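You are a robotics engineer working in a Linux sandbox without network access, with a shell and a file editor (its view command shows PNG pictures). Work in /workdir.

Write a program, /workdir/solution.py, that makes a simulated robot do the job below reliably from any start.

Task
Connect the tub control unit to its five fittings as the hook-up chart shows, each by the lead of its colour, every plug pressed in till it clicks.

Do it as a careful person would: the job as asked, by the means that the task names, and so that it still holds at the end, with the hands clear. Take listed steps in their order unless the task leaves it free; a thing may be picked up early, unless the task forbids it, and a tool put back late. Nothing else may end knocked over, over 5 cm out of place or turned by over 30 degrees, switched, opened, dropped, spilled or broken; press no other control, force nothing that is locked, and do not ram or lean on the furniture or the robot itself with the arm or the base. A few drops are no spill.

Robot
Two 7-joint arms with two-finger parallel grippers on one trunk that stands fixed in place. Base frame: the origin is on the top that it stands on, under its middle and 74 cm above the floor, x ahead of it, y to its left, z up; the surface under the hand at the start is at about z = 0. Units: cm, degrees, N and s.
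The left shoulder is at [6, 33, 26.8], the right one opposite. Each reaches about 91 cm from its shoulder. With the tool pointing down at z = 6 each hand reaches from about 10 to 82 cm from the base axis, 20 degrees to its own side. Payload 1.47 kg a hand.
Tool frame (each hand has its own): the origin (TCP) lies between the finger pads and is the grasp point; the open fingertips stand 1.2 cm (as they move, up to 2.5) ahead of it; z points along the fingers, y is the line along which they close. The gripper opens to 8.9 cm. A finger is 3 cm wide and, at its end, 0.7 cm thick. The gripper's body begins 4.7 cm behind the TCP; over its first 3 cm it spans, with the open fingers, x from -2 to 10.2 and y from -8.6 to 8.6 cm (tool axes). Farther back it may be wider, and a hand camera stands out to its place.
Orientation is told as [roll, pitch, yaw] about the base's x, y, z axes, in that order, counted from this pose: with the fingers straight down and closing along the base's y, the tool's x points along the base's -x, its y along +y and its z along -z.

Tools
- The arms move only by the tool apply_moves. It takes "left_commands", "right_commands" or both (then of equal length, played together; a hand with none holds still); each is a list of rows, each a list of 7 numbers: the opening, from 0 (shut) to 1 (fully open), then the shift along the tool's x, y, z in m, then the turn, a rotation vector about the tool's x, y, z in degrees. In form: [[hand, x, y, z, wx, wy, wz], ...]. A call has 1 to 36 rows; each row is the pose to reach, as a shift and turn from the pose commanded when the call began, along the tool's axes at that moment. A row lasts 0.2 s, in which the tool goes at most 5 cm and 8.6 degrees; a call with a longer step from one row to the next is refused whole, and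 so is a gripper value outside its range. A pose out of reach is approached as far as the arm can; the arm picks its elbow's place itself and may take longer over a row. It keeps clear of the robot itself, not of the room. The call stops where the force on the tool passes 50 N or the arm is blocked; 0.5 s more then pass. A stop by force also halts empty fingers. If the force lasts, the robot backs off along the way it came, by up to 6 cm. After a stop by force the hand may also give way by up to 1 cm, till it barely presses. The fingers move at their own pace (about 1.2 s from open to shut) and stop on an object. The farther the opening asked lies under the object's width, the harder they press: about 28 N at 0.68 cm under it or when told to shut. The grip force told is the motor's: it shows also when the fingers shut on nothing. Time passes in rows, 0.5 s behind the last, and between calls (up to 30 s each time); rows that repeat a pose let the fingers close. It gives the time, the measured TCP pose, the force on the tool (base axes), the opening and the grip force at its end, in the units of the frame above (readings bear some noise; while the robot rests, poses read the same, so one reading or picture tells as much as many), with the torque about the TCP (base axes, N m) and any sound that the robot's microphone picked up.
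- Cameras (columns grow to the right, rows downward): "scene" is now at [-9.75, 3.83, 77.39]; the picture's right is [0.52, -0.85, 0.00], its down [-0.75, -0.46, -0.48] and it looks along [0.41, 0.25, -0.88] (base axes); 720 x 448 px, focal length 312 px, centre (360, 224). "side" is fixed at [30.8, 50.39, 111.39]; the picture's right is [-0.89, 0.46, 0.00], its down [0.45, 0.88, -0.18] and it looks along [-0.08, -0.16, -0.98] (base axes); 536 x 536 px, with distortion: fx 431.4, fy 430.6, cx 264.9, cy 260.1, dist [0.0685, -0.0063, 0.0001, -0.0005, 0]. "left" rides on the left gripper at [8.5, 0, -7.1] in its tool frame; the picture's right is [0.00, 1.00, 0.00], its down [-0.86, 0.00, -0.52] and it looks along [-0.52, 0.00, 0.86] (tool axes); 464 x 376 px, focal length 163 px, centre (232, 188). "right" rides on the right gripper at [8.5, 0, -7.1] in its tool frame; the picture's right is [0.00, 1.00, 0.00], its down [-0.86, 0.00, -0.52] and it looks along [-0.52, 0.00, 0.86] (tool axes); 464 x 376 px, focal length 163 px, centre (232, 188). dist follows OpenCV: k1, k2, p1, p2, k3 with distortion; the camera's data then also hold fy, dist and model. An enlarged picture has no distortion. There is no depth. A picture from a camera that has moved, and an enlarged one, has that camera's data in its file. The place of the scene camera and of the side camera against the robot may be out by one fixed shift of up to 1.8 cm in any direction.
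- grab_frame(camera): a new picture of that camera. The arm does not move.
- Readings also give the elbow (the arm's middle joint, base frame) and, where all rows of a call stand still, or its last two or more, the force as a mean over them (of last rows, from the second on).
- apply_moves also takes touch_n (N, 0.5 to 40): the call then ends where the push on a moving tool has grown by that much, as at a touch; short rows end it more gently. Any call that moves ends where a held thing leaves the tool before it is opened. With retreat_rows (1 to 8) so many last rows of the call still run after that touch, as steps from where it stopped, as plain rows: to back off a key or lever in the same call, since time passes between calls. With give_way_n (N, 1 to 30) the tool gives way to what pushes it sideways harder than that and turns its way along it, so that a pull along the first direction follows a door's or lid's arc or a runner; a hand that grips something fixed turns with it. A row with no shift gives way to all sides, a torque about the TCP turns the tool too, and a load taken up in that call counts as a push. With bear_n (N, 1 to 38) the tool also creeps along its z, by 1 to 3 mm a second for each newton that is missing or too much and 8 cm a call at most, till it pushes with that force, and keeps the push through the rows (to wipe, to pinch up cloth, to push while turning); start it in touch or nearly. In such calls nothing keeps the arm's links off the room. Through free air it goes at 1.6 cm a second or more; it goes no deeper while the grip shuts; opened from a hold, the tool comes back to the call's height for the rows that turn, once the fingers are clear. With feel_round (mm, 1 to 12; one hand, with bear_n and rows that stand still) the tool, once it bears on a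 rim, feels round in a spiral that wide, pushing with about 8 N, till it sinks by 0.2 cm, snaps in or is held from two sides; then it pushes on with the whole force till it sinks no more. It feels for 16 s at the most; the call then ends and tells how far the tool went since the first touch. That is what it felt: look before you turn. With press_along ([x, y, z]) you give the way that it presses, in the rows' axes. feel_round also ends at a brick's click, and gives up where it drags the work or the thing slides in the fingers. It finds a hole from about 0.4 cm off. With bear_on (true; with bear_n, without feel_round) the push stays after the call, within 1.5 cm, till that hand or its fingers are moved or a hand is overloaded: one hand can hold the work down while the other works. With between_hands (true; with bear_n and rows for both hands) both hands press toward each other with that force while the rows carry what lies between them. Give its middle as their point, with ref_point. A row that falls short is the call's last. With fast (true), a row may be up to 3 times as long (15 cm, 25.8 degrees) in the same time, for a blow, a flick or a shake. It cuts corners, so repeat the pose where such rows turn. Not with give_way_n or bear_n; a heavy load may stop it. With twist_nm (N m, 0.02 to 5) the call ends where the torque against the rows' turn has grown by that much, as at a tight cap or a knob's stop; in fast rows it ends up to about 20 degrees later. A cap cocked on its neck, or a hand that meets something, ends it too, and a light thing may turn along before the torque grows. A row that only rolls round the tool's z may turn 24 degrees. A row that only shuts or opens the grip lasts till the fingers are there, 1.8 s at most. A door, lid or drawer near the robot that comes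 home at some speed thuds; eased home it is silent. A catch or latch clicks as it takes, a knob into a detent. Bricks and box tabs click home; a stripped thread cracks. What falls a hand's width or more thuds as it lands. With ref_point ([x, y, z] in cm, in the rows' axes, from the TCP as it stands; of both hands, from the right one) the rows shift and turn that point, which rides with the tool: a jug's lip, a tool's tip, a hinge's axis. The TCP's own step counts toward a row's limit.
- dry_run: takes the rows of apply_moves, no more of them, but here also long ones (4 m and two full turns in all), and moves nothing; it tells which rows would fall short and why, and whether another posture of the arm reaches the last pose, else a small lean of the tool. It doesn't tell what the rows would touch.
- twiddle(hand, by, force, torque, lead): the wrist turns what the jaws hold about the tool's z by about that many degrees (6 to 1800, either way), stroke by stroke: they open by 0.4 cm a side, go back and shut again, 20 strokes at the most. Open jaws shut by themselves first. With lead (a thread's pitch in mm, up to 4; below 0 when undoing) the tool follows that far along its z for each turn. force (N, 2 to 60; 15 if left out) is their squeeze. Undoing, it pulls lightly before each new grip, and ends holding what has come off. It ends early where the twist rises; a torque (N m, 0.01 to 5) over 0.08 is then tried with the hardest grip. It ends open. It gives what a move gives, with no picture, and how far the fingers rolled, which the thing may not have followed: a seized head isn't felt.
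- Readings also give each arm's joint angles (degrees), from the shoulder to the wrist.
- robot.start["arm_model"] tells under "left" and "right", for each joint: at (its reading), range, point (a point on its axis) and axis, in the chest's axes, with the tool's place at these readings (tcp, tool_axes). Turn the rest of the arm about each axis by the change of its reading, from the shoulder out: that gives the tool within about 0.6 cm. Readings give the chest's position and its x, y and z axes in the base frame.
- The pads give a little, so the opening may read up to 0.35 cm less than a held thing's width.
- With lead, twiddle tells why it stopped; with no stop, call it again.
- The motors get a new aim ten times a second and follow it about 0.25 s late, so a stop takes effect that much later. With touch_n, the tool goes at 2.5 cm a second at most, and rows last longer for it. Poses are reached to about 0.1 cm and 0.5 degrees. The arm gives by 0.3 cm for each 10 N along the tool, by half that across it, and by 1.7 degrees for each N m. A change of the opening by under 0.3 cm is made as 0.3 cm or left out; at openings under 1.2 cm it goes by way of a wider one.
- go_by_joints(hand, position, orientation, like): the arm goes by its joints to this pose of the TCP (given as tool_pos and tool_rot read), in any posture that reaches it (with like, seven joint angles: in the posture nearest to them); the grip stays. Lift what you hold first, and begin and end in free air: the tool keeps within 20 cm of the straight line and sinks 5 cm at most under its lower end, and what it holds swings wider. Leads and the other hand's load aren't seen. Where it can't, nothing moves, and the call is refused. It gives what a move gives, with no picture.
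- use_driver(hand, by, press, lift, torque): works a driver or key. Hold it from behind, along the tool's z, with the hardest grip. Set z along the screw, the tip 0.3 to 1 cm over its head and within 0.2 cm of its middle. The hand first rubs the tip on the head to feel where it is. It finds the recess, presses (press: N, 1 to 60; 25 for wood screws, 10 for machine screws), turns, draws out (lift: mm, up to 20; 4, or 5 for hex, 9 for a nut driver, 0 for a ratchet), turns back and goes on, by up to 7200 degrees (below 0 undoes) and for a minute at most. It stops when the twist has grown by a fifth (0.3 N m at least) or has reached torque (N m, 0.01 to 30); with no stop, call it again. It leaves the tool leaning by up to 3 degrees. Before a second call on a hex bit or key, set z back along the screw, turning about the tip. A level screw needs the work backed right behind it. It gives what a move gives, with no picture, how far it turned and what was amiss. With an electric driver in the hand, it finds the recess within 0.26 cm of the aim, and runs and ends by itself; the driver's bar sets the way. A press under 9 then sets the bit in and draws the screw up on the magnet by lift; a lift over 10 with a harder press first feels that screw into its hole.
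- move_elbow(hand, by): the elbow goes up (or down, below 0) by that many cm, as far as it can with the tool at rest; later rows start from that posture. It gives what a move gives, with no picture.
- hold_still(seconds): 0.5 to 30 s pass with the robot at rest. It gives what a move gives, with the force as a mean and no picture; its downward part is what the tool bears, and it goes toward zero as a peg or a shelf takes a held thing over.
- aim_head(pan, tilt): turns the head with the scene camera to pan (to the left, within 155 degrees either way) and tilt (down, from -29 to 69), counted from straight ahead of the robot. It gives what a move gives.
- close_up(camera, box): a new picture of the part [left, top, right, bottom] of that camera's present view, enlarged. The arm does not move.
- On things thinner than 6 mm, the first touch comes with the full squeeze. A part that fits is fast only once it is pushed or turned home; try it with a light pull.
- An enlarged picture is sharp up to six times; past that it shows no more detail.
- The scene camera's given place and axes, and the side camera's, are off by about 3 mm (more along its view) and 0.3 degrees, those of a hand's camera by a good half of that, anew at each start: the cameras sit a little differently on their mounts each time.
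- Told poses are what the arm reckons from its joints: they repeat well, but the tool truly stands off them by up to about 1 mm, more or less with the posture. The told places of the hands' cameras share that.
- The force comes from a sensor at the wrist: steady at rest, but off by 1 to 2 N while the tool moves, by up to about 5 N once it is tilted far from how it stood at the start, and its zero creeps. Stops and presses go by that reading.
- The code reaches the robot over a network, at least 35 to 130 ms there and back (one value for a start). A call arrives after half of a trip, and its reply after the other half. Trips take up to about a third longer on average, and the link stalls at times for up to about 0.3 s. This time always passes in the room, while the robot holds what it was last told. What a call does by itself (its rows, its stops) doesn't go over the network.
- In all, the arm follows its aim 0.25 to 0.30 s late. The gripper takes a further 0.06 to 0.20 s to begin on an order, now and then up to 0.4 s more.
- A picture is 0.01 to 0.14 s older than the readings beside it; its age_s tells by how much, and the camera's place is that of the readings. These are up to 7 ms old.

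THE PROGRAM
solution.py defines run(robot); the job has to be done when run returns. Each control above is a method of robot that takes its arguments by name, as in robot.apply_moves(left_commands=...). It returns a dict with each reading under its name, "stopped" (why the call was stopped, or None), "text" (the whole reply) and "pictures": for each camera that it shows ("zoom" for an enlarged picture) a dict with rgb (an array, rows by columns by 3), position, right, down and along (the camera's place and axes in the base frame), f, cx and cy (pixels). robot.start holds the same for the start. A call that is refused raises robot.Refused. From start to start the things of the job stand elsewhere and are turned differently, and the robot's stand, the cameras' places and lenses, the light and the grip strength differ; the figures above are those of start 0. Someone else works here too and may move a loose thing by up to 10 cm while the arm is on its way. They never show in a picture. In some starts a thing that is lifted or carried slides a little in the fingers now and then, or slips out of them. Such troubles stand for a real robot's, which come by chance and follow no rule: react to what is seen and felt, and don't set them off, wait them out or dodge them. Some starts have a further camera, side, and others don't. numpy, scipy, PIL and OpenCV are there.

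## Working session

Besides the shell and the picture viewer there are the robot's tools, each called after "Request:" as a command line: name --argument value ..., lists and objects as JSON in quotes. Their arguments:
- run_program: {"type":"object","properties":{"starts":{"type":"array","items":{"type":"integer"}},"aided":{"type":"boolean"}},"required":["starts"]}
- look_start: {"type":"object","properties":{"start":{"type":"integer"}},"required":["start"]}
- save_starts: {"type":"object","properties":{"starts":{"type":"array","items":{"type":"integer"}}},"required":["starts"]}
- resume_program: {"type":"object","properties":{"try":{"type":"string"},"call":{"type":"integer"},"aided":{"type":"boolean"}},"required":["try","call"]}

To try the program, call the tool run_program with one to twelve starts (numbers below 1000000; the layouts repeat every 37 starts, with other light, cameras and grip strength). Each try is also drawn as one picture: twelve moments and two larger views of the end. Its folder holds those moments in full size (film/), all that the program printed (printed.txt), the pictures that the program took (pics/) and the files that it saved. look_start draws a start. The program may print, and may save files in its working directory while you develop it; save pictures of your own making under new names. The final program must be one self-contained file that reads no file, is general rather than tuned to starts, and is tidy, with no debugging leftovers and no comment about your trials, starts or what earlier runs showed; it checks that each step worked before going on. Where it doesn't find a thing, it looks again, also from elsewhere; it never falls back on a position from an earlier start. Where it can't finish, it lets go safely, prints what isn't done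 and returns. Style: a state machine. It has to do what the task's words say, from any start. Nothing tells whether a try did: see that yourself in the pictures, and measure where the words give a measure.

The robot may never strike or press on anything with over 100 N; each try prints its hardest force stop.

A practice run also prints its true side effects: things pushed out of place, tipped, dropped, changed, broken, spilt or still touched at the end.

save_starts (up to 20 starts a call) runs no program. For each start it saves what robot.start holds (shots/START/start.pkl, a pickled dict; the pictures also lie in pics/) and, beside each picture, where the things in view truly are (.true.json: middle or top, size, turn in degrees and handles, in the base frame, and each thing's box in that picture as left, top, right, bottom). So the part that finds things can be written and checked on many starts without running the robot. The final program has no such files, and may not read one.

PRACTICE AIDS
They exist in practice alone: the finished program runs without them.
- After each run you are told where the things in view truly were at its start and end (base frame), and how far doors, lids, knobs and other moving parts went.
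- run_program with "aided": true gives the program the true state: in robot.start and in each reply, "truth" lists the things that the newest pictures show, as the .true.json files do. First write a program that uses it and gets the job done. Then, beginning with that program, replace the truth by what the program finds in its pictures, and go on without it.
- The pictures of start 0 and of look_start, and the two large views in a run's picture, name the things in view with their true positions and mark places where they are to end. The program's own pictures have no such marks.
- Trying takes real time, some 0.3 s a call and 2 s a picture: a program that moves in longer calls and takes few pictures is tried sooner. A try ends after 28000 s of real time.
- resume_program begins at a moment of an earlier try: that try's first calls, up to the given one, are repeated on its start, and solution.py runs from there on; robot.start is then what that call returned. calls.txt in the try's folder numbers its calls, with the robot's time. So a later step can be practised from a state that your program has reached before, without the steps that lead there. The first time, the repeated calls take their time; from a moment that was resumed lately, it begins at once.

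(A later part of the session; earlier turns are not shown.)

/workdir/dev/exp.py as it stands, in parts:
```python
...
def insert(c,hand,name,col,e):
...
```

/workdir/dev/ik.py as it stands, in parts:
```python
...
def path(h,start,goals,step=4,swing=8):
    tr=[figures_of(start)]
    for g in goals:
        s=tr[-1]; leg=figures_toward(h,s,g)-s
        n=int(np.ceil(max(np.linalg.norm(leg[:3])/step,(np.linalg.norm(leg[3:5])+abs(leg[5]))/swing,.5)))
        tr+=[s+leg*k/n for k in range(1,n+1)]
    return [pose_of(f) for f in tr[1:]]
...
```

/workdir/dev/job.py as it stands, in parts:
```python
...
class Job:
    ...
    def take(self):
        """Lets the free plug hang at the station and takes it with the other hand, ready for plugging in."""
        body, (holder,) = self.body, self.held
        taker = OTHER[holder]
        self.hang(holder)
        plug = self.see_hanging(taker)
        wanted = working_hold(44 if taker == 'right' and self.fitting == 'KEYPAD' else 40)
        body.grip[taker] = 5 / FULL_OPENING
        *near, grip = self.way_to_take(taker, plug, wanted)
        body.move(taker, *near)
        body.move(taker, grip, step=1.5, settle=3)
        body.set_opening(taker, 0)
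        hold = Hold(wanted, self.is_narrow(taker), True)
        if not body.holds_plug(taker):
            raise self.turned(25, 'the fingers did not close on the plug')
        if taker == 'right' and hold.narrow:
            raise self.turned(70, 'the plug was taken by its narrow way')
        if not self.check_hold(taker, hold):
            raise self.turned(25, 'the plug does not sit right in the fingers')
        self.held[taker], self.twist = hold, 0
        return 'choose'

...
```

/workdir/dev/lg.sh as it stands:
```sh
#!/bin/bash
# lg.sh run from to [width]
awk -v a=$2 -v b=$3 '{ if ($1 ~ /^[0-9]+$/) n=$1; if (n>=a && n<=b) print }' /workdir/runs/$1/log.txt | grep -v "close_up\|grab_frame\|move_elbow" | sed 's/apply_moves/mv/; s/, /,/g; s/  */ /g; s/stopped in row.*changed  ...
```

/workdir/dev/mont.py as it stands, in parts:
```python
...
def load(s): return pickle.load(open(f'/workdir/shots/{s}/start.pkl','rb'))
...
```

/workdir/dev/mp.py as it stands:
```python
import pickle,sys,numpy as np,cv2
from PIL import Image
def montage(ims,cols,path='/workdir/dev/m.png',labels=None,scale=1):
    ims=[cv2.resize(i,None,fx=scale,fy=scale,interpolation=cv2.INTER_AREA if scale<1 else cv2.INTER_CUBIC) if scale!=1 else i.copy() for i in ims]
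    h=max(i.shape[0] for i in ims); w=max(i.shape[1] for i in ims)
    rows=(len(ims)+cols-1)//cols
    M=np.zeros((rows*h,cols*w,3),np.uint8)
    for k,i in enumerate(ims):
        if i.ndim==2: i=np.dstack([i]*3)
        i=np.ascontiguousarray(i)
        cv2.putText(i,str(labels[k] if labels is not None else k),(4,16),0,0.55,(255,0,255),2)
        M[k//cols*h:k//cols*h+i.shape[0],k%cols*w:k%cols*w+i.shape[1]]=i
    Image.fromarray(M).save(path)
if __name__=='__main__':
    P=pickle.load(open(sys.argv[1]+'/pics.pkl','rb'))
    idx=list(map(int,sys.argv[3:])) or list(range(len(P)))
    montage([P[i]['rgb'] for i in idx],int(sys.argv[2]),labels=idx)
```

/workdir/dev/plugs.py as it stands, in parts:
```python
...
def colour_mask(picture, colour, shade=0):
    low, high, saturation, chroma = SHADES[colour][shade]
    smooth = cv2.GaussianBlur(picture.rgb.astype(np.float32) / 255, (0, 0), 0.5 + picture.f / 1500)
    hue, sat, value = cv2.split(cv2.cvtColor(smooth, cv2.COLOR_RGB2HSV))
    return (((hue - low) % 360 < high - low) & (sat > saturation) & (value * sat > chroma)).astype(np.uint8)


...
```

```bash
cd /workdir; for s in 1 8 14 15 17 22 24 27 33 36; do echo "== $s"; awk '/# \[/{st=$5" "$6} /fit .* (check_hold|see_hanging)/{ if (st ~ /orange|green/) print st, $0}' runs/029_start$s/log.txt | grep plug_port | awk '{k++; if (k%3==1) print}' | sed 's/  */ /g; s/# fit//; s/check_hold//; s/mid \[[^]]*\]//; s/ax \[[^]]*\]//' | cut -c1-150; done | head -70
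```

```text
== 1
plug_port orange  62  orange q0.92   wide -150 d [-0.41 -0.05 0.02] [-0. 4. 0.] TRUE-mine [ 0.41 0. -0.08] yaw -1.0 tilt 1 (mine 4)
plug_port orange  65  orange q0.91   wide -120 d [-0.3 0.02 0.09] [ 0. 2. -0.] TRUE-mine [ 0.28 0.04 -0.11] yaw -50.0 tilt 11 (mine 14)
plug_port green  83  green q0.92   wide -150 d [-0.15 -0.05 0.12] [-0. 0. 0.] TRUE-mine [ 0.19 -0. -0.01] yaw 38.0 tilt 2 (mine 0)
plug_port green  86  green q0.94   wide -100 d [0.07 0.05 0.31] [-0. 7. 0.] TRUE-mine [-0.04 -0.05 -0.03] yaw -21.0 tilt 19 (mine 19)
plug_port green  89  green q0.51   wide -100 d [ 0.6 0.01 -0.4 ] [ 0. 2. -0.] TRUE-mine [ 0.08 -0.05 -1. ] yaw -73.0 tilt 84 (mine 13)
plug_port green  101  green q0.93   wide -150 d [-0.11 -0.05 0.12] [-0. 2. 0.] TRUE-mine [ 0.21 0.02 -0.01] yaw 38.0 tilt 2 (mine 2)
plug_port green  104  green q0.92   wide -100 d [-0.35 0.03 0.12] [-0. 4. 0.] TRUE-mine [-0.01 0.04 -0.02] yaw -3.0 tilt 19 (mine 16)
== 8
plug_port orange  62  orange q0.92   wide -150 d [-0.3 0.02 0.07] [ 0. -1. -0.] TRUE-mine [ 0.18 0.01 -0.08] yaw 38.0 tilt 0 (mine 2)
plug_port orange  65  orange q0.91   wide -120 d [ 0.02 -0.03 -0.08] [0. 1. 0.] TRUE-mine [-0.01 0.02 -0.02] yaw -42.0 tilt 11 (mine 13)
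plug_port green  83  green q0.91   wide -150 d [-0.24 0.01 -0. ] [-0. -2. -0.] TRUE-mine [ 0.24 -0.04 -0.08] yaw 36.0 tilt 0 (mine 2)
plug_port green  86  green q0.94   wide -100 d [-0.17 -0.04 0.02] [ 0. -0. 0.] TRUE-mine [0.15 0.05 0.01] yaw 4.0 tilt 11 (mine 12)
== 14
plug_port orange  62  orange q0.92   wide -150 d [-0.25 0. 0.07] [-0. 1. -0.] TRUE-mine [ 0.33 -0.08 -0.12] yaw -148.0 tilt 1 (mine 1)
plug_port orange  65  orange q0.91   wide -120 d [-0.48 -0.07 0.1 ] [ 0. 3. -0.] TRUE-mine [ 0.32 0.09 -0.01] yaw 163.0 tilt 12 (mine 15)
plug_port green  83  green q0.91   wide -150 d [-0.05 0.01 0.03] [-1. -0. -0.] TRUE-mine [ 0.17 -0.09 0. ] yaw 36.0 tilt 1 (mine 1)
plug_port green  86  green q0.94   wide -100 d [-0.11 -0.07 0.04] [0. 2. 0.] TRUE-mine [ 0.02 0.06 -0.07] yaw -22.0 tilt 12 (mine 15)
== 15
plug_port orange  62  orange q0.91   wide -150 d [-0.42 0. 0.12] [-0. -1. -0.] TRUE-mine [0.5 0.01 0.02] yaw 177.0 tilt 1 (mine 2)
plug_port orange  65  orange q0.92   wide -120 d [-0.81 -0.09 0.19] [0. 3. 0.] TRUE-mine [0.5 0.08 0.01] yaw 138.0 tilt 11 (mine 15)
plug_port green  83  green q0.91   wide -150 d [ 0.09 -0.01 0.08] [-0. -4. -0.] TRUE-mine [0.05 0.04 0.13] yaw 46.0 tilt 1 (mine 4)
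plug_port green  86  green q0.93   wide -100 d [-0. -0.06 0.04] [0. 1. 0.] TRUE-mine [ 0.02 -0. 0.05] yaw -3.0 tilt 11 (mine 14)
== 17
plug_port orange  62  orange q0.91   wide -150 d [-0.39 -0.04 0.17] [-0. -1. -0.] TRUE-mine [ 0.48 0.03 -0.11] yaw 39.0 tilt 0 (mine 1)
plug_port orange  65  orange q0.91   wide -120 d [-0.13 -0.07 0.08] [ 0. -3. 0.] TRUE-mine [ 0.21 0.09 -0.06] yaw -41.0 tilt 12 (mine 10)
plug_port green  83  green q0.90   wide -150 d [-0.17 -0.06 0.09] [-0. 0. 0.] TRUE-mine [ 0.19 0.03 -0. ] yaw 36.0 tilt 0 (mine 0)
plug_port green  86  green q0.94   wide -100 d [-0.05 -0.04 0.06] [-0. 1. 0.] TRUE-mine [ 0.17 0.07 -0.02] yaw -20.0 tilt 12 (mine 13)
== 22
plug_port orange  62  orange q0.91   wide -150 d [-0.27 -0.02 -0. ] [-0. -1. 0.] TRUE-mine [ 0.26 0.03 -0.09] yaw 12.0 tilt 2 (mine 1)
plug_port orange  65  orange q0.91   wide -120 d [-0.1 -0.04 0.15] [ 0. -7. 0.] TRUE-mine [ 0.2 -0. -0.1] yaw -18.0 tilt 12 (mine 8)
plug_port green  83  green q0.90   wide -150 d [ 0.15 -0.01 -0.04] [-0. 1. 0.] TRUE-mine [-0.22 0.06 0.08] yaw 40.0 tilt 1 (mine 1)
plug_port green  86  green q0.93   wide -100 d [ 0. -0.01 0.06] [ 0. 1. -0.] TRUE-mine [-0.05 -0.01 -0.08] yaw 1.0 tilt 11 (mine 14)
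== 24
plug_port orange  62  orange q0.92   wide -150 d [-0.44 0.04 -0.14] [-0. 2. -0.] TRUE-mine [ 0.07 -0.01 -0.07] yaw -4.0 tilt 1 (mine 2)
plug_port orange  65  orange q0.92   wide -120 d [-0.15 0.04 0.13] [ 0. 2. -0.] TRUE-mine [ 0.12 -0.07 -0.03] yaw -43.0 tilt 13 (mine 15)
plug_port green  83  green q0.92   wide -150 d [-0.33 0.01 0.01] [-0. -0. -0.] TRUE-mine [ 0.27 0.03 -0.03] yaw 33.0 tilt 1 (mine 1)
plug_port green  86  green q0.93   wide -100 d [-0.11 0.05 0.05] [ 0. -0. -0.] TRUE-mine [ 0.05 -0.05 -0.02] yaw 4.0 tilt 12 (mine 12)
== 27
plug_port orange  62  orange q0.92   wide -150 d [-0.23 0.02 0.11] [ 0. -1. 0.] TRUE-mine [ 0.29 0.03 -0.02] yaw -177.0 tilt 0 (mine 1)
plug_port orange  65  orange q0.91   wide -120 d [-0.51 0.04 0.07] [ 0. 1. -0.] TRUE-mine [ 0.23 -0.04 0.01] yaw 128.0 tilt 12 (mine 13)
plug_port green  83  green q0.91   wide -150 d [ 0.25 -0. -0. ] [ -0. -16. -0.] TRUE-mine [0.01 0.05 0.13] yaw 37.0 tilt 0 (mine 16)
plug_port green  86  green q0.93   wide -100 d [-0.04 -0.01 0.08] [0. 3. 0.] TRUE-mine [-0.04 -0.02 -0.06] yaw -20.0 tilt 15 (mine 15)
== 33
plug_port orange  62  orange q0.91   wide -150 d [-0.18 0.04 0.01] [-0. 2. 0.] TRUE-mine [ 0.17 -0.07 -0.06] yaw 178.0 tilt 1 (mine 2)
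plug_port orange  65  orange q0.91   wide -120 d [-0.54 -0.01 -0.01] [0. 2. 0.] TRUE-mine [ 0.15 -0.02 0.02] yaw 134.0 tilt 11 (mine 15)
plug_port orange  68  orange q0.79   wide -120 d [-0.19 -0.07 -0.93] [-0. 35. 0.] TRUE-mine [-1.25 0.01 -0.44] yaw 144.0 tilt 41 (mine 46)
plug_port orange  78  orange q0.90   wide -150 d [-0.13 0.01 -0.04] [-0. 3. 0.] TRUE-mine [ 0.1 -0.04 0.06] yaw 179.0 tilt 1 (mine 3)
plug_port orange  81  orange q0.92   wide -120 d [-0.18 -0. -0.1 ] [0. 2. 0.] TRUE-mine [0.17 0.01 0.07] yaw 0.0 tilt 12 (mine 14)
plug_port green  99  green q0.90   wide -150 d [-0.11 0.01 0.02] [-0. 0. -0.] TRUE-mine [0.03 0. 0.04] yaw 43.0 tilt 1 (mine 0)
plug_port green  102  green q0.93   wide -100 d [-0.03 -0.01 0.01] [0. 2. 0.] TRUE-mine [ 0.13 -0.01 0.01] yaw 0.0 tilt 12 (mine 14)
== 36
plug_port orange  62  orange q0.92   wide -150 d [-0.2 -0.01 0.05] [-0. -1. -0.] TRUE-mine [0.25 0.06 0. ] yaw -178.0 tilt 0 (mine 1)
plug_port orange  65  orange q0.91   wide -120 d [-0.8 -0.03 0.09] [1. 3. 0.] TRUE-mine [0.31 0.05 0. ] yaw 127.0 tilt 12 (mine 16)
plug_port orange  68  orange q0.90   wide -120 d [-0.84 -0.02 -0.61] [ 0. -5. 0.] TRUE-mine [0.2 0.01 0. ] yaw 127.0 tilt 7 (mine 9)
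plug_port orange  78  orange q0.92   wide -150 d [-0.21 -0.04 0.06] [-0. -1. -0.] TRUE-mine [ 0.2 0.07 -0.02] yaw -177.0 tilt 0 (mine 0)
plug_port orange  81  orange q0.92   wide -120 d [-0.36 -0.04 0.13] [-0. -2. -0.] TRUE-mine [ 0.38 0.1 -0.12] yaw 4.0 tilt 12 (mine 11)
plug_port green  99  green q0.91   wide -150 d [-0.27 -0.04 0.06] [-0. -1. -0.] TRUE-mine [ 0.41 0.02 -0.02] yaw 40.0 tilt 1 (mine 1)
plug_port green  102  green q0.93   wide -100 d [-0.23 -0.08 0.08] [ 0. 1. -0.] TRUE-mine [ 0.25 0.05 -0.04] yaw -1.0 tilt 13 (mine 13)
```

```bash
cd /workdir; for s in 1 8 14 15 17 27 33 36; do echo "== $s"; awk '/# \[/{st=$5" "$6; k=0} /fit .* (check_hold|see_hanging)/{ if (st ~ /take orange/ && (k<2)) print st, $0; k++}' runs/029_start$s/log.txt | sed 's/  */ /g; s/# fit//; s/take orange//; s/wide [-0-9]* //' | cut -c1-170; done
```

```text
== 1
  52 see_hanging orange q0.94 mid [ 34.6 -21.1 14.74] ax [ 0.08 0.03 -1. ] d [ 0.07 0.12 -0.06] [ 3. 4. -35.] TRUE-mine [ 0.03 0.03 -0.06] yaw 36.0 tilt 4 (mine 5)
  54 check_hold orange q0.92 mid [ 34.53 -21.33 14.64] ax [ 0.1 0.06 -0.99] d [-0.25 0.03 0.14] [-0. 2. 0.] TRUE-mine [ 0.21 -0.03 -0.14] yaw 36.0 tilt 4 (mine 7)
  57 see_hanging orange q0.93 mid [35.74 -6.33 13.34] ax [ 0.06 -0.27 -0.96] d [ 0. 0.03 -0.25] [-16. -4. -2.] TRUE-mine [-0.01 0.03 -0.02] yaw 56.0 tilt 16 (mine 16)
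  59 check_hold orange q0.92 mid [35.25 -6.31 13.25] ax [ 0.08 -0.27 -0.96] d [-0.52 0.01 0.02] [0. 1. 0.] TRUE-mine [ 0.48 -0.02 -0.09] yaw 58.0 tilt 16 (mine 16)
== 8
  52 see_hanging orange q0.94 mid [ 39.01 -13.6 15.03] ax [ 0.07 0.05 -1. ] d [-0.05 -0.26 -0.27] [ 5. -0. 45.] TRUE-mine [ 0.05 -0.02 -0.07] yaw 43.0 tilt 4 (mine 5)
  54 check_hold orange q0.93 mid [ 38.92 -13.65 15. ] ax [ 0.08 0.06 -0.99] d [-0.07 -0.02 -0.02] [-0. 1. 0.] TRUE-mine [ 0.01 0.01 -0.09] yaw 43.0 tilt 4 (mine 6)
  57 see_hanging orange q0.87 mid [35.58 -7.18 13.45] ax [-0.18 -0.18 -0.97] d [-0.1 -0.2 -0.45] [-7. -3. 16.] TRUE-mine [-0.11 -0.06 -0. ] yaw 54.0 tilt 15 (mine 15)
  59 check_hold orange q0.92 mid [35.32 -6.97 13.38] ax [-0.18 -0.17 -0.97] d [-0.35 0.04 0.08] [ 1. -0. 0.] TRUE-mine [ 0.29 -0.02 -0.1 ] yaw 54.0 tilt 15 (mine 14)
== 14
  52 see_hanging orange q0.93 mid [ 39.62 -13.56 15.81] ax [-0. 0.12 -0.99] d [-0.04 -0.06 -0.14] [ 5. -4. 1.] TRUE-mine [0.01 0.05 0.01] yaw -111.0 tilt 5 (mine 7)
  54 check_hold orange q0.91 mid [ 39.43 -13.74 15.72] ax [ 0.04 0.18 -0.98] d [-0.36 -0.04 0.12] [0. 5. 0.] TRUE-mine [ 0.15 0.06 -0.05] yaw -111.0 tilt 6 (mine 11)
  57 see_hanging orange q0.90 mid [36.92 -8.86 13.7 ] ax [-0.25 0.1 -0.96] d [-0.08 -0. -0.43] [10. 7. 22.] TRUE-mine [0.1 0.03 0.01] yaw -133.0 tilt 16 (mine 15)
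  59 check_hold orange q0.90 mid [36.59 -8.54 13.67] ax [-0.24 0.08 -0.97] d [-0.41 0.03 0.16] [-0. 1. -0.] TRUE-mine [ 0.52 -0.06 -0.13] yaw -133.0 tilt 16 (mine 14)
== 15
  52 see_hanging orange q0.93 mid [ 38.75 -15.3 15.82] ax [-0.05 0.02 -1. ] d [ 0. 0. -0.19] [-1. -3. -6.] TRUE-mine [0.01 0.01 0.12] yaw -137.0 tilt 4 (mine 3)
  54 check_hold orange q0.92 mid [ 38.32 -15.79 15.7 ] ax [-0.03 0.05 -1. ] d [-0.76 -0.05 0.19] [-0. 2. 0.] TRUE-mine [0.38 0.12 0.01] yaw -137.0 tilt 4 (mine 3)
  57 see_hanging orange q0.91 mid [36.58 -6.13 14.33] ax [-0.21 0.14 -0.97] d [-0.11 -0.02 -0.36] [11. 3. -6.] TRUE-mine [-0.07 -0.04 0.08] yaw -169.0 tilt 15 (mine 15)
  59 check_hold orange q0.91 mid [36.31 -5.84 14.32] ax [-0.2 0.13 -0.97] d [-0.4 0.02 0.1 ] [-0. 1. -0.] TRUE-mine [ 0.32 0.08 -0.03] yaw -169.0 tilt 15 (mine 14)
== 17
  52 see_hanging orange q0.94 mid [ 39.25 -14.06 15.01] ax [ 0.06 0.02 -1. ] d [ 0.04 -0.01 -0.28] [3. 2. 3.] TRUE-mine [ 0.1 -0.01 0.02] yaw 44.0 tilt 3 (mine 4)
  54 check_hold orange q0.92 mid [ 39.04 -14.37 14.89] ax [ 0.1 0.06 -0.99] d [-0.36 -0.04 0.12] [0. 3. 0.] TRUE-mine [ 0.29 0.02 -0.08] yaw 44.0 tilt 3 (mine 7)
  57 see_hanging orange q0.91 mid [35.56 -7.31 13.44] ax [-0.16 -0.22 -0.96] d [-0.07 -0.05 -0.22] [-9. -3. 16.] TRUE-mine [-0.02 0.08 0.09] yaw 54.0 tilt 15 (mine 16)
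  59 check_hold orange q0.92 mid [35.34 -7.12 13.32] ax [-0.16 -0.22 -0.96] d [-0.3 -0.05 0.13] [-0. -0. 0.] TRUE-mine [ 0.35 0.07 -0.01] yaw 55.0 tilt 15 (mine 16)
== 27
  52 see_hanging orange q0.94 mid [ 38.45 -15.23 16.04] ax [-0.06 0.03 -1. ] d [ 0.06 0.04 -0.14] [-1. -4. 17.] TRUE-mine [ 0.01 -0.01 0.04] yaw -146.0 tilt 4 (mine 4)
  54 check_hold orange q0.91 mid [ 38.14 -15.72 15.97] ax [-0.04 0.06 -1. ] d [-0.53 -0.01 0.12] [-0. 2. 0.] TRUE-mine [ 0.25 0.05 -0.02] yaw -146.0 tilt 4 (mine 4)
  57 see_hanging orange q0.89 mid [35.99 -5.83 14.72] ax [-0.26 0.32 -0.91] d [-0.11 0.07 -0.24] [24. 7. 27.] TRUE-mine [-0.02 0. 0.12] yaw -160.0 tilt 25 (mine 25)
  59 check_hold orange q0.90 mid [35.82 -5.61 14.71] ax [-0.25 0.32 -0.91] d [-0.24 -0.02 0.1 ] [0. 1. 0.] TRUE-mine [ 0.22 0.05 -0. ] yaw -160.0 tilt 25 (mine 24)
== 33
  52 see_hanging orange q0.93 mid [ 38.61 -15.26 15.66] ax [-0.05 0.03 -1. ] d [-0.02 -0.07 -0.21] [-0. -4. -8.] TRUE-mine [0.07 0.05 0.06] yaw -140.0 tilt 4 (mine 4)
  54 check_hold orange q0.90 mid [ 38.31 -15.73 15.7 ] ax [-0.03 0.06 -1. ] d [-0.59 -0.03 -0. ] [-0. 2. 0.] TRUE-mine [0.13 0.06 0. ] yaw -141.0 tilt 4 (mine 4)
  57 see_hanging orange q0.89 mid [36.28 -6.29 14.27] ax [-0.2 0.14 -0.97] d [-0.06 0.13 -0.3 ] [11. 1. 17.] TRUE-mine [-0.01 0.03 -0. ] yaw -166.0 tilt 15 (mine 14)
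  59 check_hold orange q0.90 mid [36.03 -6.01 14.3 ] ax [-0.19 0.13 -0.97] d [-0.33 0. 0.04] [-0. 1. 0.] TRUE-mine [ 0.31 -0.02 -0.05] yaw -166.0 tilt 15 (mine 13)
  71 see_hanging orange q0.94 mid [ 39.07 -14.28 16.63] ax [ 0.17 0.37 -0.91] d [ 0.12 -0.03 -0.05] [22. 1. 20.] TRUE-mine [ 0. -0.08 0.04] yaw 36.0 tilt 25 (mine 24)
  73 see_hanging orange q0.93 mid [ 39.25 -13.84 16.63] ax [-0.13 0.4 -0.91] d [-0.03 0.16 -0.08] [8. 6. 7.] TRUE-mine [ 0.07 0.03 -0.01] yaw 81.0 tilt 24 (mine 25)
  75 check_hold orange q0.91 mid [ 39.24 -13.91 16.68] ax [-0.11 0.42 -0.9 ] d [-0.1 -0.04 -0.13] [-0. 2. -0.] TRUE-mine [0.04 0.06 0.07] yaw 80.0 tilt 24 (mine 26)
== 36
  52 see_hanging orange q0.94 mid [ 38.7 -15.37 16.04] ax [-0.06 0.04 -1. ] d [-0.03 0.03 -0.13] [ 0. -4. -13.] TRUE-mine [0.07 0.04 0.03] yaw -145.0 tilt 4 (mine 4)
  54 check_hold orange q0.93 mid [ 38.29 -15.9 15.96] ax [-0.03 0.09 -1. ] d [-0.68 -0.05 0.07] [0. 4. 0.] TRUE-mine [ 0.24 0.12 -0.03] yaw -145.0 tilt 5 (mine 5)
  57 see_hanging orange q0.82 mid [35.88 -5.8 14.56] ax [-0.27 0.26 -0.93] d [-0.15 0.07 -0.33] [20. 7. 24.] TRUE-mine [-0.03 -0.06 0.05] yaw -161.0 tilt 22 (mine 22)
  59 check_hold orange q0.93 mid [35.81 -5.68 14.56] ax [-0.26 0.24 -0.94] d [-0.13 -0.04 0.04] [0. 1. 0.] TRUE-mine [ 0.11 0.08 -0.02] yaw -161.0 tilt 22 (mine 21)
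  71 see_hanging orange q0.94 mid [ 39.55 -14.7 16.34] ax [ 0.15 0.3 -0.94] d [ 0.05 -0.19 -0.27] [ 20. 0. -18.] TRUE-mine [ 0.13 0.03 -0.01] yaw 26.0 tilt 20 (mine 20)
  73 see_hanging orange q0.93 mid [ 39.39 -13.48 16.21] ax [-0.11 0.33 -0.94] d [-0.04 0.29 -0.23] [ 5. 6. 28.] TRUE-mine [ 0.12 -0.01 0.05] yaw 71.0 tilt 19 (mine 20)
  75 check_hold orange q0.92 mid [ 39.27 -13.57 16.14] ax [-0.1 0.34 -0.94] d [-0.16 -0.06 0.09] [-0. 1. 0.] TRUE-mine [ 0.21 0.09 -0. ] yaw 71.0 tilt 20 (mine 21)
```

```bash
cd /workdir; dev/lg.sh 029_start36 522 665 160 | grep -v "mv t" | cut -c1-175 | head -70
```

```text
 # [522 t959 r2852] take yellow
523 go_by_joints t961.9 | r n0 p[38.03,-34.98,36.02] F[0.0,-0.2,0.3] w8.87 q[-4,-30,0,123,0,87,16] stops so far: 1,the hardest at 68 N
531 hold_still t984.3 stops so far: 1,the hardest at 68 N
536 hold_still t990.7 stops so far: 1,the hardest at 68 N
541 hold_still t997.4 stops so far: 1,the hardest at 68 N
546 hold_still t1003.9 stops so far: 1,the hardest at 68 N
551 hold_still t1010.3 stops so far: 1,the hardest at 68 N
556 hold_still t1016.8 stops so far: 1,the hardest at 68 N
 # SETBACK the hanging plug did not come to rest
 # [556 t1017 r2989] recover yellow
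 # [556 t1017 r2989] take yellow
562 hold_still t1024.9 stops so far: 1,the hardest at 68 N
567 hold_still t1031.3 stops so far: 1,the hardest at 68 N
572 hold_still t1037.8 stops so far: 1,the hardest at 68 N
577 hold_still t1044.2 stops so far: 1,the hardest at 68 N
582 hold_still t1050.7 stops so far: 1,the hardest at 68 N
587 hold_still t1057.1 stops so far: 1,the hardest at 68 N
 # SETBACK the hanging plug did not come to rest
 # [587 t1057 r3079] recover yellow
 # [587 t1057 r3079] take yellow
593 hold_still t1065.2 stops so far: 1,the hardest at 68 N
 # fit 110 see_hanging yellow q0.88 mid [36.27 -6.65 12.16] ax [ 0.01 0.09 -1. ] wide 178 d [-0.08 0.08 -0.5 ] [ 2. -5. 42.] TRUE-mine [ 0.05 -0.04 0.06] yaw -1
603 dry_run every row is in reach
 # fit 112 check_hold yellow q581.00 mid [ 44.3 -14.62 11.97] ax [ 0.48 -0.41 -0.77] wide -135 d [11.3 0. -0.41] [ 0. 42. -0.] TRUE-mine [-8.58 0.01 -7.2 ] yaw 
 # fit 113 check_hold yellow q0.67 mid [37.81 -8.19 12.7 ] ax [-0.02 0.11 -0.99] wide -135 d [ 2.13 -0.04 0.38] [-0. -2. 0.] TRUE-mine [-2.06 0.04 0.79] yaw -12
 # fit 114 check_hold yellow q0.51 mid [38.8 -9.17 11.97] ax [ 0.35 -0.27 -0.9 ] wide -135 d [ 3.57 0.01 -0.97] [-0. 29. 0.] TRUE-mine [-3.07 0.01 -1.64] yaw -1
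 # SETBACK the plug does not sit right in the fingers
 # [607 t1078 r3132] recover yellow
 # [609 t1081 r3143] take yellow
610 go_by_joints t1083.0 | r n0 p[37.97,-35.03,35.99] F[-0.2,-0.6,0.8] w3.47 q[-3,-30,0,124,0,87,16] stops so far: 1,the hardest at 68 N
 # fit 115 see_hanging yellow q0.87 mid [36.23 -6.72 12.16] ax [ 0.01 0.08 -1. ] wide -128 d [-0.19 -0. -0.42] [ 4. -2. 13.] TRUE-mine [-0.04 -0. 0.06] yaw -121
623 dry_run every row is in reach
 # fit 117 check_hold yellow q0.78 mid [37.43 -7.83 12.57] ax [ 0.39 -0.3 -0.87] wide -135 d [ 1.61 -0.04 -0.51] [-0. 32. 0.] TRUE-mine [-1.58 0.03 -0.35] yaw -
 # fit 118 check_hold yellow q0.68 mid [37.77 -8.23 12.7 ] ax [-0.02 0.12 -0.99] wide -135 d [ 2.12 -0.01 0.33] [-0. -2. 0.] TRUE-mine [-2.07 -0.01 0.81] yaw -1
 # fit 119 check_hold yellow q0.50 mid [38.9 -9.35 12.05] ax [ 0.38 -0.3 -0.87] wide -135 d [ 3.75 0.03 -1.11] [-0. 32. 0.] TRUE-mine [-3.19 -0.04 -1.82] yaw -1
 # SETBACK the plug does not sit right in the fingers
 # [627 t1104 r3204] recover yellow
 # [629 t1108 r3215] take yellow
630 go_by_joints t1109.2 | r n0 p[38.01,-35.04,36.01] F[0.2,-0.4,0.1] w3.44 q[-3,-30,0,123,0,87,17] stops so far: 1,the hardest at 68 N
638 hold_still t1124.1 stops so far: 1,the hardest at 68 N
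643 hold_still t1130.5 stops so far: 1,the hardest at 68 N
648 hold_still t1137.0 stops so far: 1,the hardest at 68 N
653 hold_still t1143.4 stops so far: 1,the hardest at 68 N
658 hold_still t1149.8 stops so far: 1,the hardest at 68 N
663 hold_still t1156.2 stops so far: 1,the hardest at 68 N
 # SETBACK the hanging plug did not come to rest
 # [663 t1156 r3341] recover yellow
```

```bash
cd /workdir; python3 dev/press.py 029 028 | cut -c1-200 | grep -vE " ora | gre " | grep -E "R.*R|^[^*]*$" | sort -k3,3 -k2,2; echo; python3 dev/press.py 029 028 | grep -vE " ora | gre " | awk '{n[$2" "$3]++; if ($0 ~ /R/) r[$2" "$3]++} END{for(k in n) print k, n[k], r[k]}'; python3 dev/press.py 029 | cut -c1-120 | grep -vE " ora | gre " | grep R | sort -k3,3 -k2,2
cat > dev/holds.py <<'E'
import re,sys,glob,numpy as np,collections
R=collections.defaultdict(list)
for r in sorted(sum((glob.glob('/workdir/runs/'+a+'*') for a in sys.argv[1:]),[])):
    grp=[];st=None
    for l in open(r+'/log.txt'):
        m=re.match(r'\s+# \[.*\] (\w+) ?(\w*)',l)
        if m: st=m[1]; k=0
        m=re.search(r'check_hold (\w+) q(\S+) .* d \[(.*?)\] \[(.*?)\] TRUE-mine \[(.*?)\] yaw \S+ tilt (\S+) \(mine (\d+)',l)
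        if m:
            k+=1
            if k%3==1 and float(m[2])>0.8:
                d,rot,e=[np.array(x.split(),float) for x in m.group(3,4,5)]
                R[(m[1],st,k if st=='plug_port' else 0)].append((d[0],d[0]+e[0],e[0],rot[1]))
for k,v in sorted(R.items()):
    v=np.array(v); print(k,len(v),'seen %.2f±%.2f true %.2f±%.2f (min %.2f max %.2f) err %.2f±%.2f rot %.1f±%.1f'%(v[:,0].mean(),v[:,0].std(),v[:,1].mean(),v[:,1].std(),v[:,1].min(),v[:,1].max(),v[:,2].mean(),v[:,2].std(),v[:,3].mean(),v[:,3].std()))
E
python3 dev/holds.py 029
```

```text
por blu 18 4
fit red 17 5
por red 18 5
fit yel 10 5
por yel 10 
fit blu 14 5
start1   fit blu 1.0:1 0.5:7R 0.5:4 0.5:5 0.5:7 0.5:10/4 0.5:12/4 0.5:14/4 0.4:15 0.4:16 0.4:19 0.4:20 0.4:22 -0.1:19* -
start14  fit blu 0.9:-1 0.2:7R 0.2:4 0.2:5 0.2:6 0.2:9 0.2:11 0.2:13 0.2:15 -0.1:15* -0.1:8 -0.1:7 -0.1:5 -0.1:4/4
start27  fit blu 1.1:-0 0.5:8R 0.5:11/5 0.5:14/6 0.5:15 0.5:16 0.5:18 0.0:16* 0.0:11 0.0:6/5 0.0:5/5 0.0:4
start15  por blu 1.3:0 0.7:7R 0.7:9 0.6:14 0.5:17 0.1:13* 0.1:-1
start17  por blu 1.1:-0 0.5:7R 0.5:9 0.4:14 0.2:14 0.1:16 0.1:25 -0.0:29* -0.0:-1
start17  fit red 0.8:1 0.5:7R 0.5:3 0.5:5 0.5:6 0.5:8 0.5:10 0.4:12/4 0.3:12 0.3:13 0.0:13* 0.0:9 0.0:7 0.0:6 0.0:3/6
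start27  fit red 0.9:1 0.8:7R 0.8:3 0.7:3 0.7:4 0.6:6 0.6:8 0.5:9/4 0.5:10 0.4:12 0.4:13 0.3:14 0.1:14* 0.1:9 0.1:7 0.1:
start36  fit red 0.9:1 0.2:7R*
start15  por red 0.9:1 0.6:7R 0.6:16/6 0.6:21 0.2:16* 0.2:1
start17  por red 0.8:1 0.6:8R 0.5:9 0.5:16 0.4:20 0.1:16* 0.1:-2
start1   fit yel 0.8:1 0.4:8R 0.4:3 0.4:5 0.4:8 0.4:11 0.3:13 0.1:12 0.0:13* 0.0:8 0.0:6 0.0:3
start14  fit yel 0.8:1 0.7:7R 0.7:4 0.7:6 0.7:8 0.6:10 0.6:12 0.6:14 0.5:16 0.4:19/4 0.4:20 0.0:16* 0.0:10/6 0.0:7/6 0.0
start17  fit yel 0.8:1 0.1:8R*
start27  fit yel 0.9:1 0.7:7R 0.7:4 0.7:7 0.7:8 0.7:11/5 0.7:13 0.6:16/4 0.6:17 0.5:19 0.5:20 0.1:18* 0.1:10/5 0.1:8/5 0
start36  fit yel 0.9:1 0.9:7R 0.8:3 0.8:5 0.7:7 0.7:8 0.6:10 0.6:12 0.6:14 0.5:17 0.5:18 0.4:21 0.1:17* 0.1:11/6 0.1:8/5
('blue', 'plug_fitting', 0) 10 seen -0.08±0.12 true 0.03±0.06 (min -0.04 max 0.11) err 0.11±0.11 rot 1.8±2.7
('blue', 'plug_port', 1) 10 seen -0.06±0.11 true 0.02±0.05 (min -0.05 max 0.11) err 0.08±0.11 rot 7.6±4.8
('blue', 'plug_port', 4) 10 seen -0.02±0.03 true -0.01±0.04 (min -0.07 max 0.06) err 0.01±0.04 rot 0.0±0.0
('blue', 'take', 0) 20 seen -0.02±0.10 true 0.01±0.06 (min -0.08 max 0.14) err 0.03±0.10 rot -0.5±1.8
('green', 'plug_fitting', 0) 10 seen -0.13±0.19 true -0.01±0.13 (min -0.30 max 0.18) err 0.12±0.23 rot 1.3±4.8
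('green', 'plug_port', 1) 11 seen -0.09±0.17 true 0.06±0.10 (min -0.08 max 0.26) err 0.14±0.16 rot -1.8±4.7
('green', 'plug_port', 4) 11 seen -0.09±0.11 true -0.03±0.12 (min -0.36 max 0.12) err 0.06±0.10 rot 2.0±2.0
('green', 'take', 0) 21 seen -0.23±0.16 true -0.05±0.12 (min -0.50 max 0.07) err 0.18±0.23 rot 1.3±1.4
('orange', 'plug_fitting', 0) 10 seen -0.16±0.11 true -0.03±0.10 (min -0.30 max 0.09) err 0.13±0.06 rot 1.0±1.3
('orange', 'plug_port', 1) 12 seen -0.29±0.10 true -0.02±0.12 (min -0.37 max 0.09) err 0.27±0.13 rot 0.4±1.8
('orange', 'plug_port', 4) 12 seen -0.36±0.26 true -0.12±0.19 (min -0.49 max 0.10) err 0.24±0.13 rot 0.6±2.9
('orange', 'plug_port', 7) 1 seen -0.84±0.00 true -0.64±0.00 (min -0.64 max -0.64) err 0.20±0.00 rot -5.0±0.0
('orange', 'take', 0) 22 seen -0.35±0.18 true -0.11±0.16 (min -0.46 max 0.11) err 0.25±0.13 rot 1.6±1.2
('red', 'plug_fitting', 0) 10 seen -0.08±0.11 true 0.01±0.07 (min -0.09 max 0.13) err 0.09±0.13 rot -1.2±1.2
('red', 'plug_port', 1) 10 seen -0.11±0.08 true -0.01±0.05 (min -0.10 max 0.05) err 0.10±0.08 rot 0.7±0.9
('red', 'plug_port', 4) 10 seen -0.10±0.09 true -0.01±0.05 (min -0.13 max 0.07) err 0.09±0.09 rot -2.3±3.6
('red', 'take', 0) 20 seen -0.24±0.08 true 0.01±0.04 (min -0.04 max 0.10) err 0.25±0.09 rot 0.3±1.6
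('yellow', 'plug_fitting', 0) 10 seen -0.24±0.12 true -0.00±0.06 (min -0.10 max 0.10) err 0.23±0.16 rot -0.3±1.1
('yellow', 'plug_port', 1) 10 seen -0.02±0.23 true 0.02±0.03 (min -0.04 max 0.06) err 0.04±0.23 rot 1.4±0.8
('yellow', 'plug_port', 4) 10 seen -0.15±0.10 true 0.00±0.08 (min -0.15 max 0.12) err 0.15±0.13 rot 0.1±1.4
('yellow', 'take', 0) 21 seen 0.49±2.42 true 0.14±0.58 (min -0.12 max 2.72) err -0.35±1.85 rot 4.0±8.6
```

```bash
cd /workdir; cat dev/vd.py; ls runs/029_start36/ runs/029_start36/pics | head -30; ls runs/029_start36/pics | wc -l; ls runs/029_start36/pics | grep -E "^(52[4-9]|53[0-2]).*png"
```

```text
import sys,pickle
sys.path.insert(0,'/workdir/dev')
from plugs import *
from dbg import *
from mp import montage
D=pickle.load(open(sys.argv[1]+'/D.pkl','rb'))['pics']
idx=list(map(int,sys.argv[3:])) or range(len(D))
ims=[]
for i in idx:
    d=D[i]
    if len(d)<4: ims.append(d[1].rgb if hasattr(d[1],'rgb') else d[1])
    else: ims.append(overlay(d[1],max((colour_mask(d[1],d[4],k) for k in range(len(SHADES[d[4]]))),key=lambda m:overlap(d[1],m,d[3],plug_shape(d[4]))),d[3],plug_shape(d[4])))
cols=int(sys.argv[2])
montage(ims,cols,labels=['%d:%s'%(i,D[i][0]) for i in idx],scale=min(1,3.2/cols))
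runs/029_start36/:
D.pkl
calls.txt
ck
film
film.png
log.txt
pics
printed.txt
solution.py

runs/029_start36/pics:
000_left.json
000_left.png
000_right.json
000_right.png
000_scene.json
000_scene.png
000_side.json
000_side.png
002_right.json
002_right.png
003_zoom.json
003_zoom.png
004_zoom.json
004_zoom.png
007_zoom.json
007_zoom.png
008_zoom.json
008_zoom.png
746
```

```bash
cd /workdir; ls runs/029_start36/pics | grep -E "^(52[4-9]|53[0-2]|60[0-7]).*png" | tr '\n' ' '; cat dev/mp.py; dev/lg.sh 029_start36 522 530 200; dev/lg.sh 029_start36 598 609 200 | cut -c1-200
```

```text
600_zoom.png 601_zoom.png 602_zoom.png 604_right.png 605_zoom.png 606_zoom.png 607_zoom.png import pickle,sys,numpy as np,cv2
from PIL import Image
def montage(ims,cols,path='/workdir/dev/m.png',labels=None,scale=1):
    ims=[cv2.resize(i,None,fx=scale,fy=scale,interpolation=cv2.INTER_AREA if scale<1 else cv2.INTER_CUBIC) if scale!=1 else i.copy() for i in ims]
    h=max(i.shape[0] for i in ims); w=max(i.shape[1] for i in ims)
    rows=(len(ims)+cols-1)//cols
    M=np.zeros((rows*h,cols*w,3),np.uint8)
    for k,i in enumerate(ims):
        if i.ndim==2: i=np.dstack([i]*3)
        i=np.ascontiguousarray(i)
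        cv2.putText(i,str(labels[k] if labels is not None else k),(4,16),0,0.55,(255,0,255),2)
        M[k//cols*h:k//cols*h+i.shape[0],k%cols*w:k%cols*w+i.shape[1]]=i
    Image.fromarray(M).save(path)
if __name__=='__main__':
    P=pickle.load(open(sys.argv[1]+'/pics.pkl','rb'))
    idx=list(map(int,sys.argv[3:])) or list(range(len(P)))
    montage([P[i]['rgb'] for i in idx],int(sys.argv[2]),labels=idx)
522 mv t959.2 | l n28 p[27.78,61.98,44.96] F[0.0,0.8,-0.2] w1.48 q[-49,-18,-3,98,-1,100,56] stops so far: 1,the hardest at 68 N
 # [522 t959 r2852] take yellow
523 go_by_joints t961.9 | r n0 p[38.03,-34.98,36.02] F[0.0,-0.2,0.3] w8.87 q[-4,-30,0,123,0,87,16] stops so far: 1,the hardest at 68 N
524 mv t968.0 | l n27 p[34.07,46.24,54.07] F[0.5,0.7,0.2] w1.48 q[-29,-30,1,95,3,101,-8] stops so far: 1,the hardest at 68 N
525 mv t974.2 | l n28 p[30.48,-1.76,43.92] F[0.3,1.0,-0.1] w1.48 q[-4,-33,40,109,26,80,-16] stops so far: 1,the hardest at 68 N
526 mv t977.9 | r n11 p[45.38,-10.23,27.47] F[0.4,0.3,0.8] w8.87 q[8,23,13,83,19,107,38] stops so far: 1,the hardest at 68 N
598 mv t1069.9 | r n16 p[34.0,-13.47,19.5] F[0.1,-0.2,0.9] w8.87 q[3,-21,8,149,47,66,58] stops so far: 1,the hardest at 68 N
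 # fit 110 see_hanging yellow q0.88 mid [36.27 -6.65 12.16] ax [ 0.01 0.09 -1. ] wide 178 d [-0.08 0.08 -0.5 ] [ 2. -5. 42.] TRUE-mine [ 0.05 -0.04 0.06] yaw -120.0 tilt 6 (mine 5)
603 dry_run every row is in reach
604 mv t1073.8 | r n10 p[39.49,-10.08,13.77] F[0.3,0.2,0.8] w5.00 q[6,10,9,126,39,71,36] stops so far: 1,the hardest at 68 N
605 mv t1075.7 | r n6 p[36.67,-7.22,14.05] F[0.3,0.1,0.9] w5.00 q[9,6,11,131,42,68,38] stops so far: 1,the hardest at 68 N
606 mv t1077.5 | r n2 p[36.67,-7.23,14.04] F[0.5,0.0,0.9] w1.48 q[9,6,11,131,42,68,38] stops so far: 1,the hardest at 68 N
 # fit 112 check_hold yellow q581.00 mid [ 44.3 -14.62 11.97] ax [ 0.48 -0.41 -0.77] wide -135 d [11.3 0. -0.41] [ 0. 42. -0.] TRUE-mine [-8.58 0.01 -7.2 ] yaw -120.0 tilt 5 (mine 39)
 # fit 113 check_hold yellow q0.67 mid [37.81 -8.19 12.7 ] ax [-0.02 0.11 -0.99] wide -135 d [ 2.13 -0.04 0.38] [-0. -2. 0.] TRUE-mine [-2.06 0.04 0.79] yaw -120.0 tilt 5 (mine 7)
 # fit 114 check_hold yellow q0.51 mid [38.8 -9.17 11.97] ax [ 0.35 -0.27 -0.9 ] wide -135 d [ 3.57 0.01 -0.97] [-0. 29. 0.] TRUE-mine [-3.07 0.01 -1.64] yaw -120.0 tilt 5 (mine 26)
 # SETBACK the plug does not sit right in the fingers
 # [607 t1078 r3132] recover yellow
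608 mv t1079.8 | r n2 p[36.67,-7.23,14.04] F[0.5,0.0,0.9] w3.47 q[9,6,11,131,42,68,38] stops so far: 1,the hardest at 68 N
609 mv t1081.4 | r n5 p[42.63,-12.54,16.98] F[0.2,-0.2,0.7] w3.47 q[4,11,7,119,36,78,38] stops so far: 1,the hardest at 68 N
 # [609 t1081 r3143] take yellow
```

```bash
cd /workdir; python3 - <<'E'
import sys,pickle,glob
sys.path.insert(0,'dev')
from plugs import *
from mp import montage
from PIL import Image
D=pickle.load(open('runs/029_start36/D.pkl','rb'))['pics']
ims=[];lab=[]
for i in (110,111,112,117):
    p=D[i][1]; ims.append(p.rgb); lab.append(D[i][0])
    for s in range(3):
        m=colour_mask(p,'yellow',s); ims.append(m*255); lab.append(s)
montage(ims,4,labels=lab,scale=0.7)
for i in (110,112):
    p=D[i][1]; h=cv2.cvtColor(cv2.GaussianBlur(p.rgb.astype(np.float32)/255,(0,0),2),cv2.COLOR_RGB2HSV)
    print(h[::40,::50].round(2).reshape(-1,3)[:0])
E
```

```text
[]
[]
```

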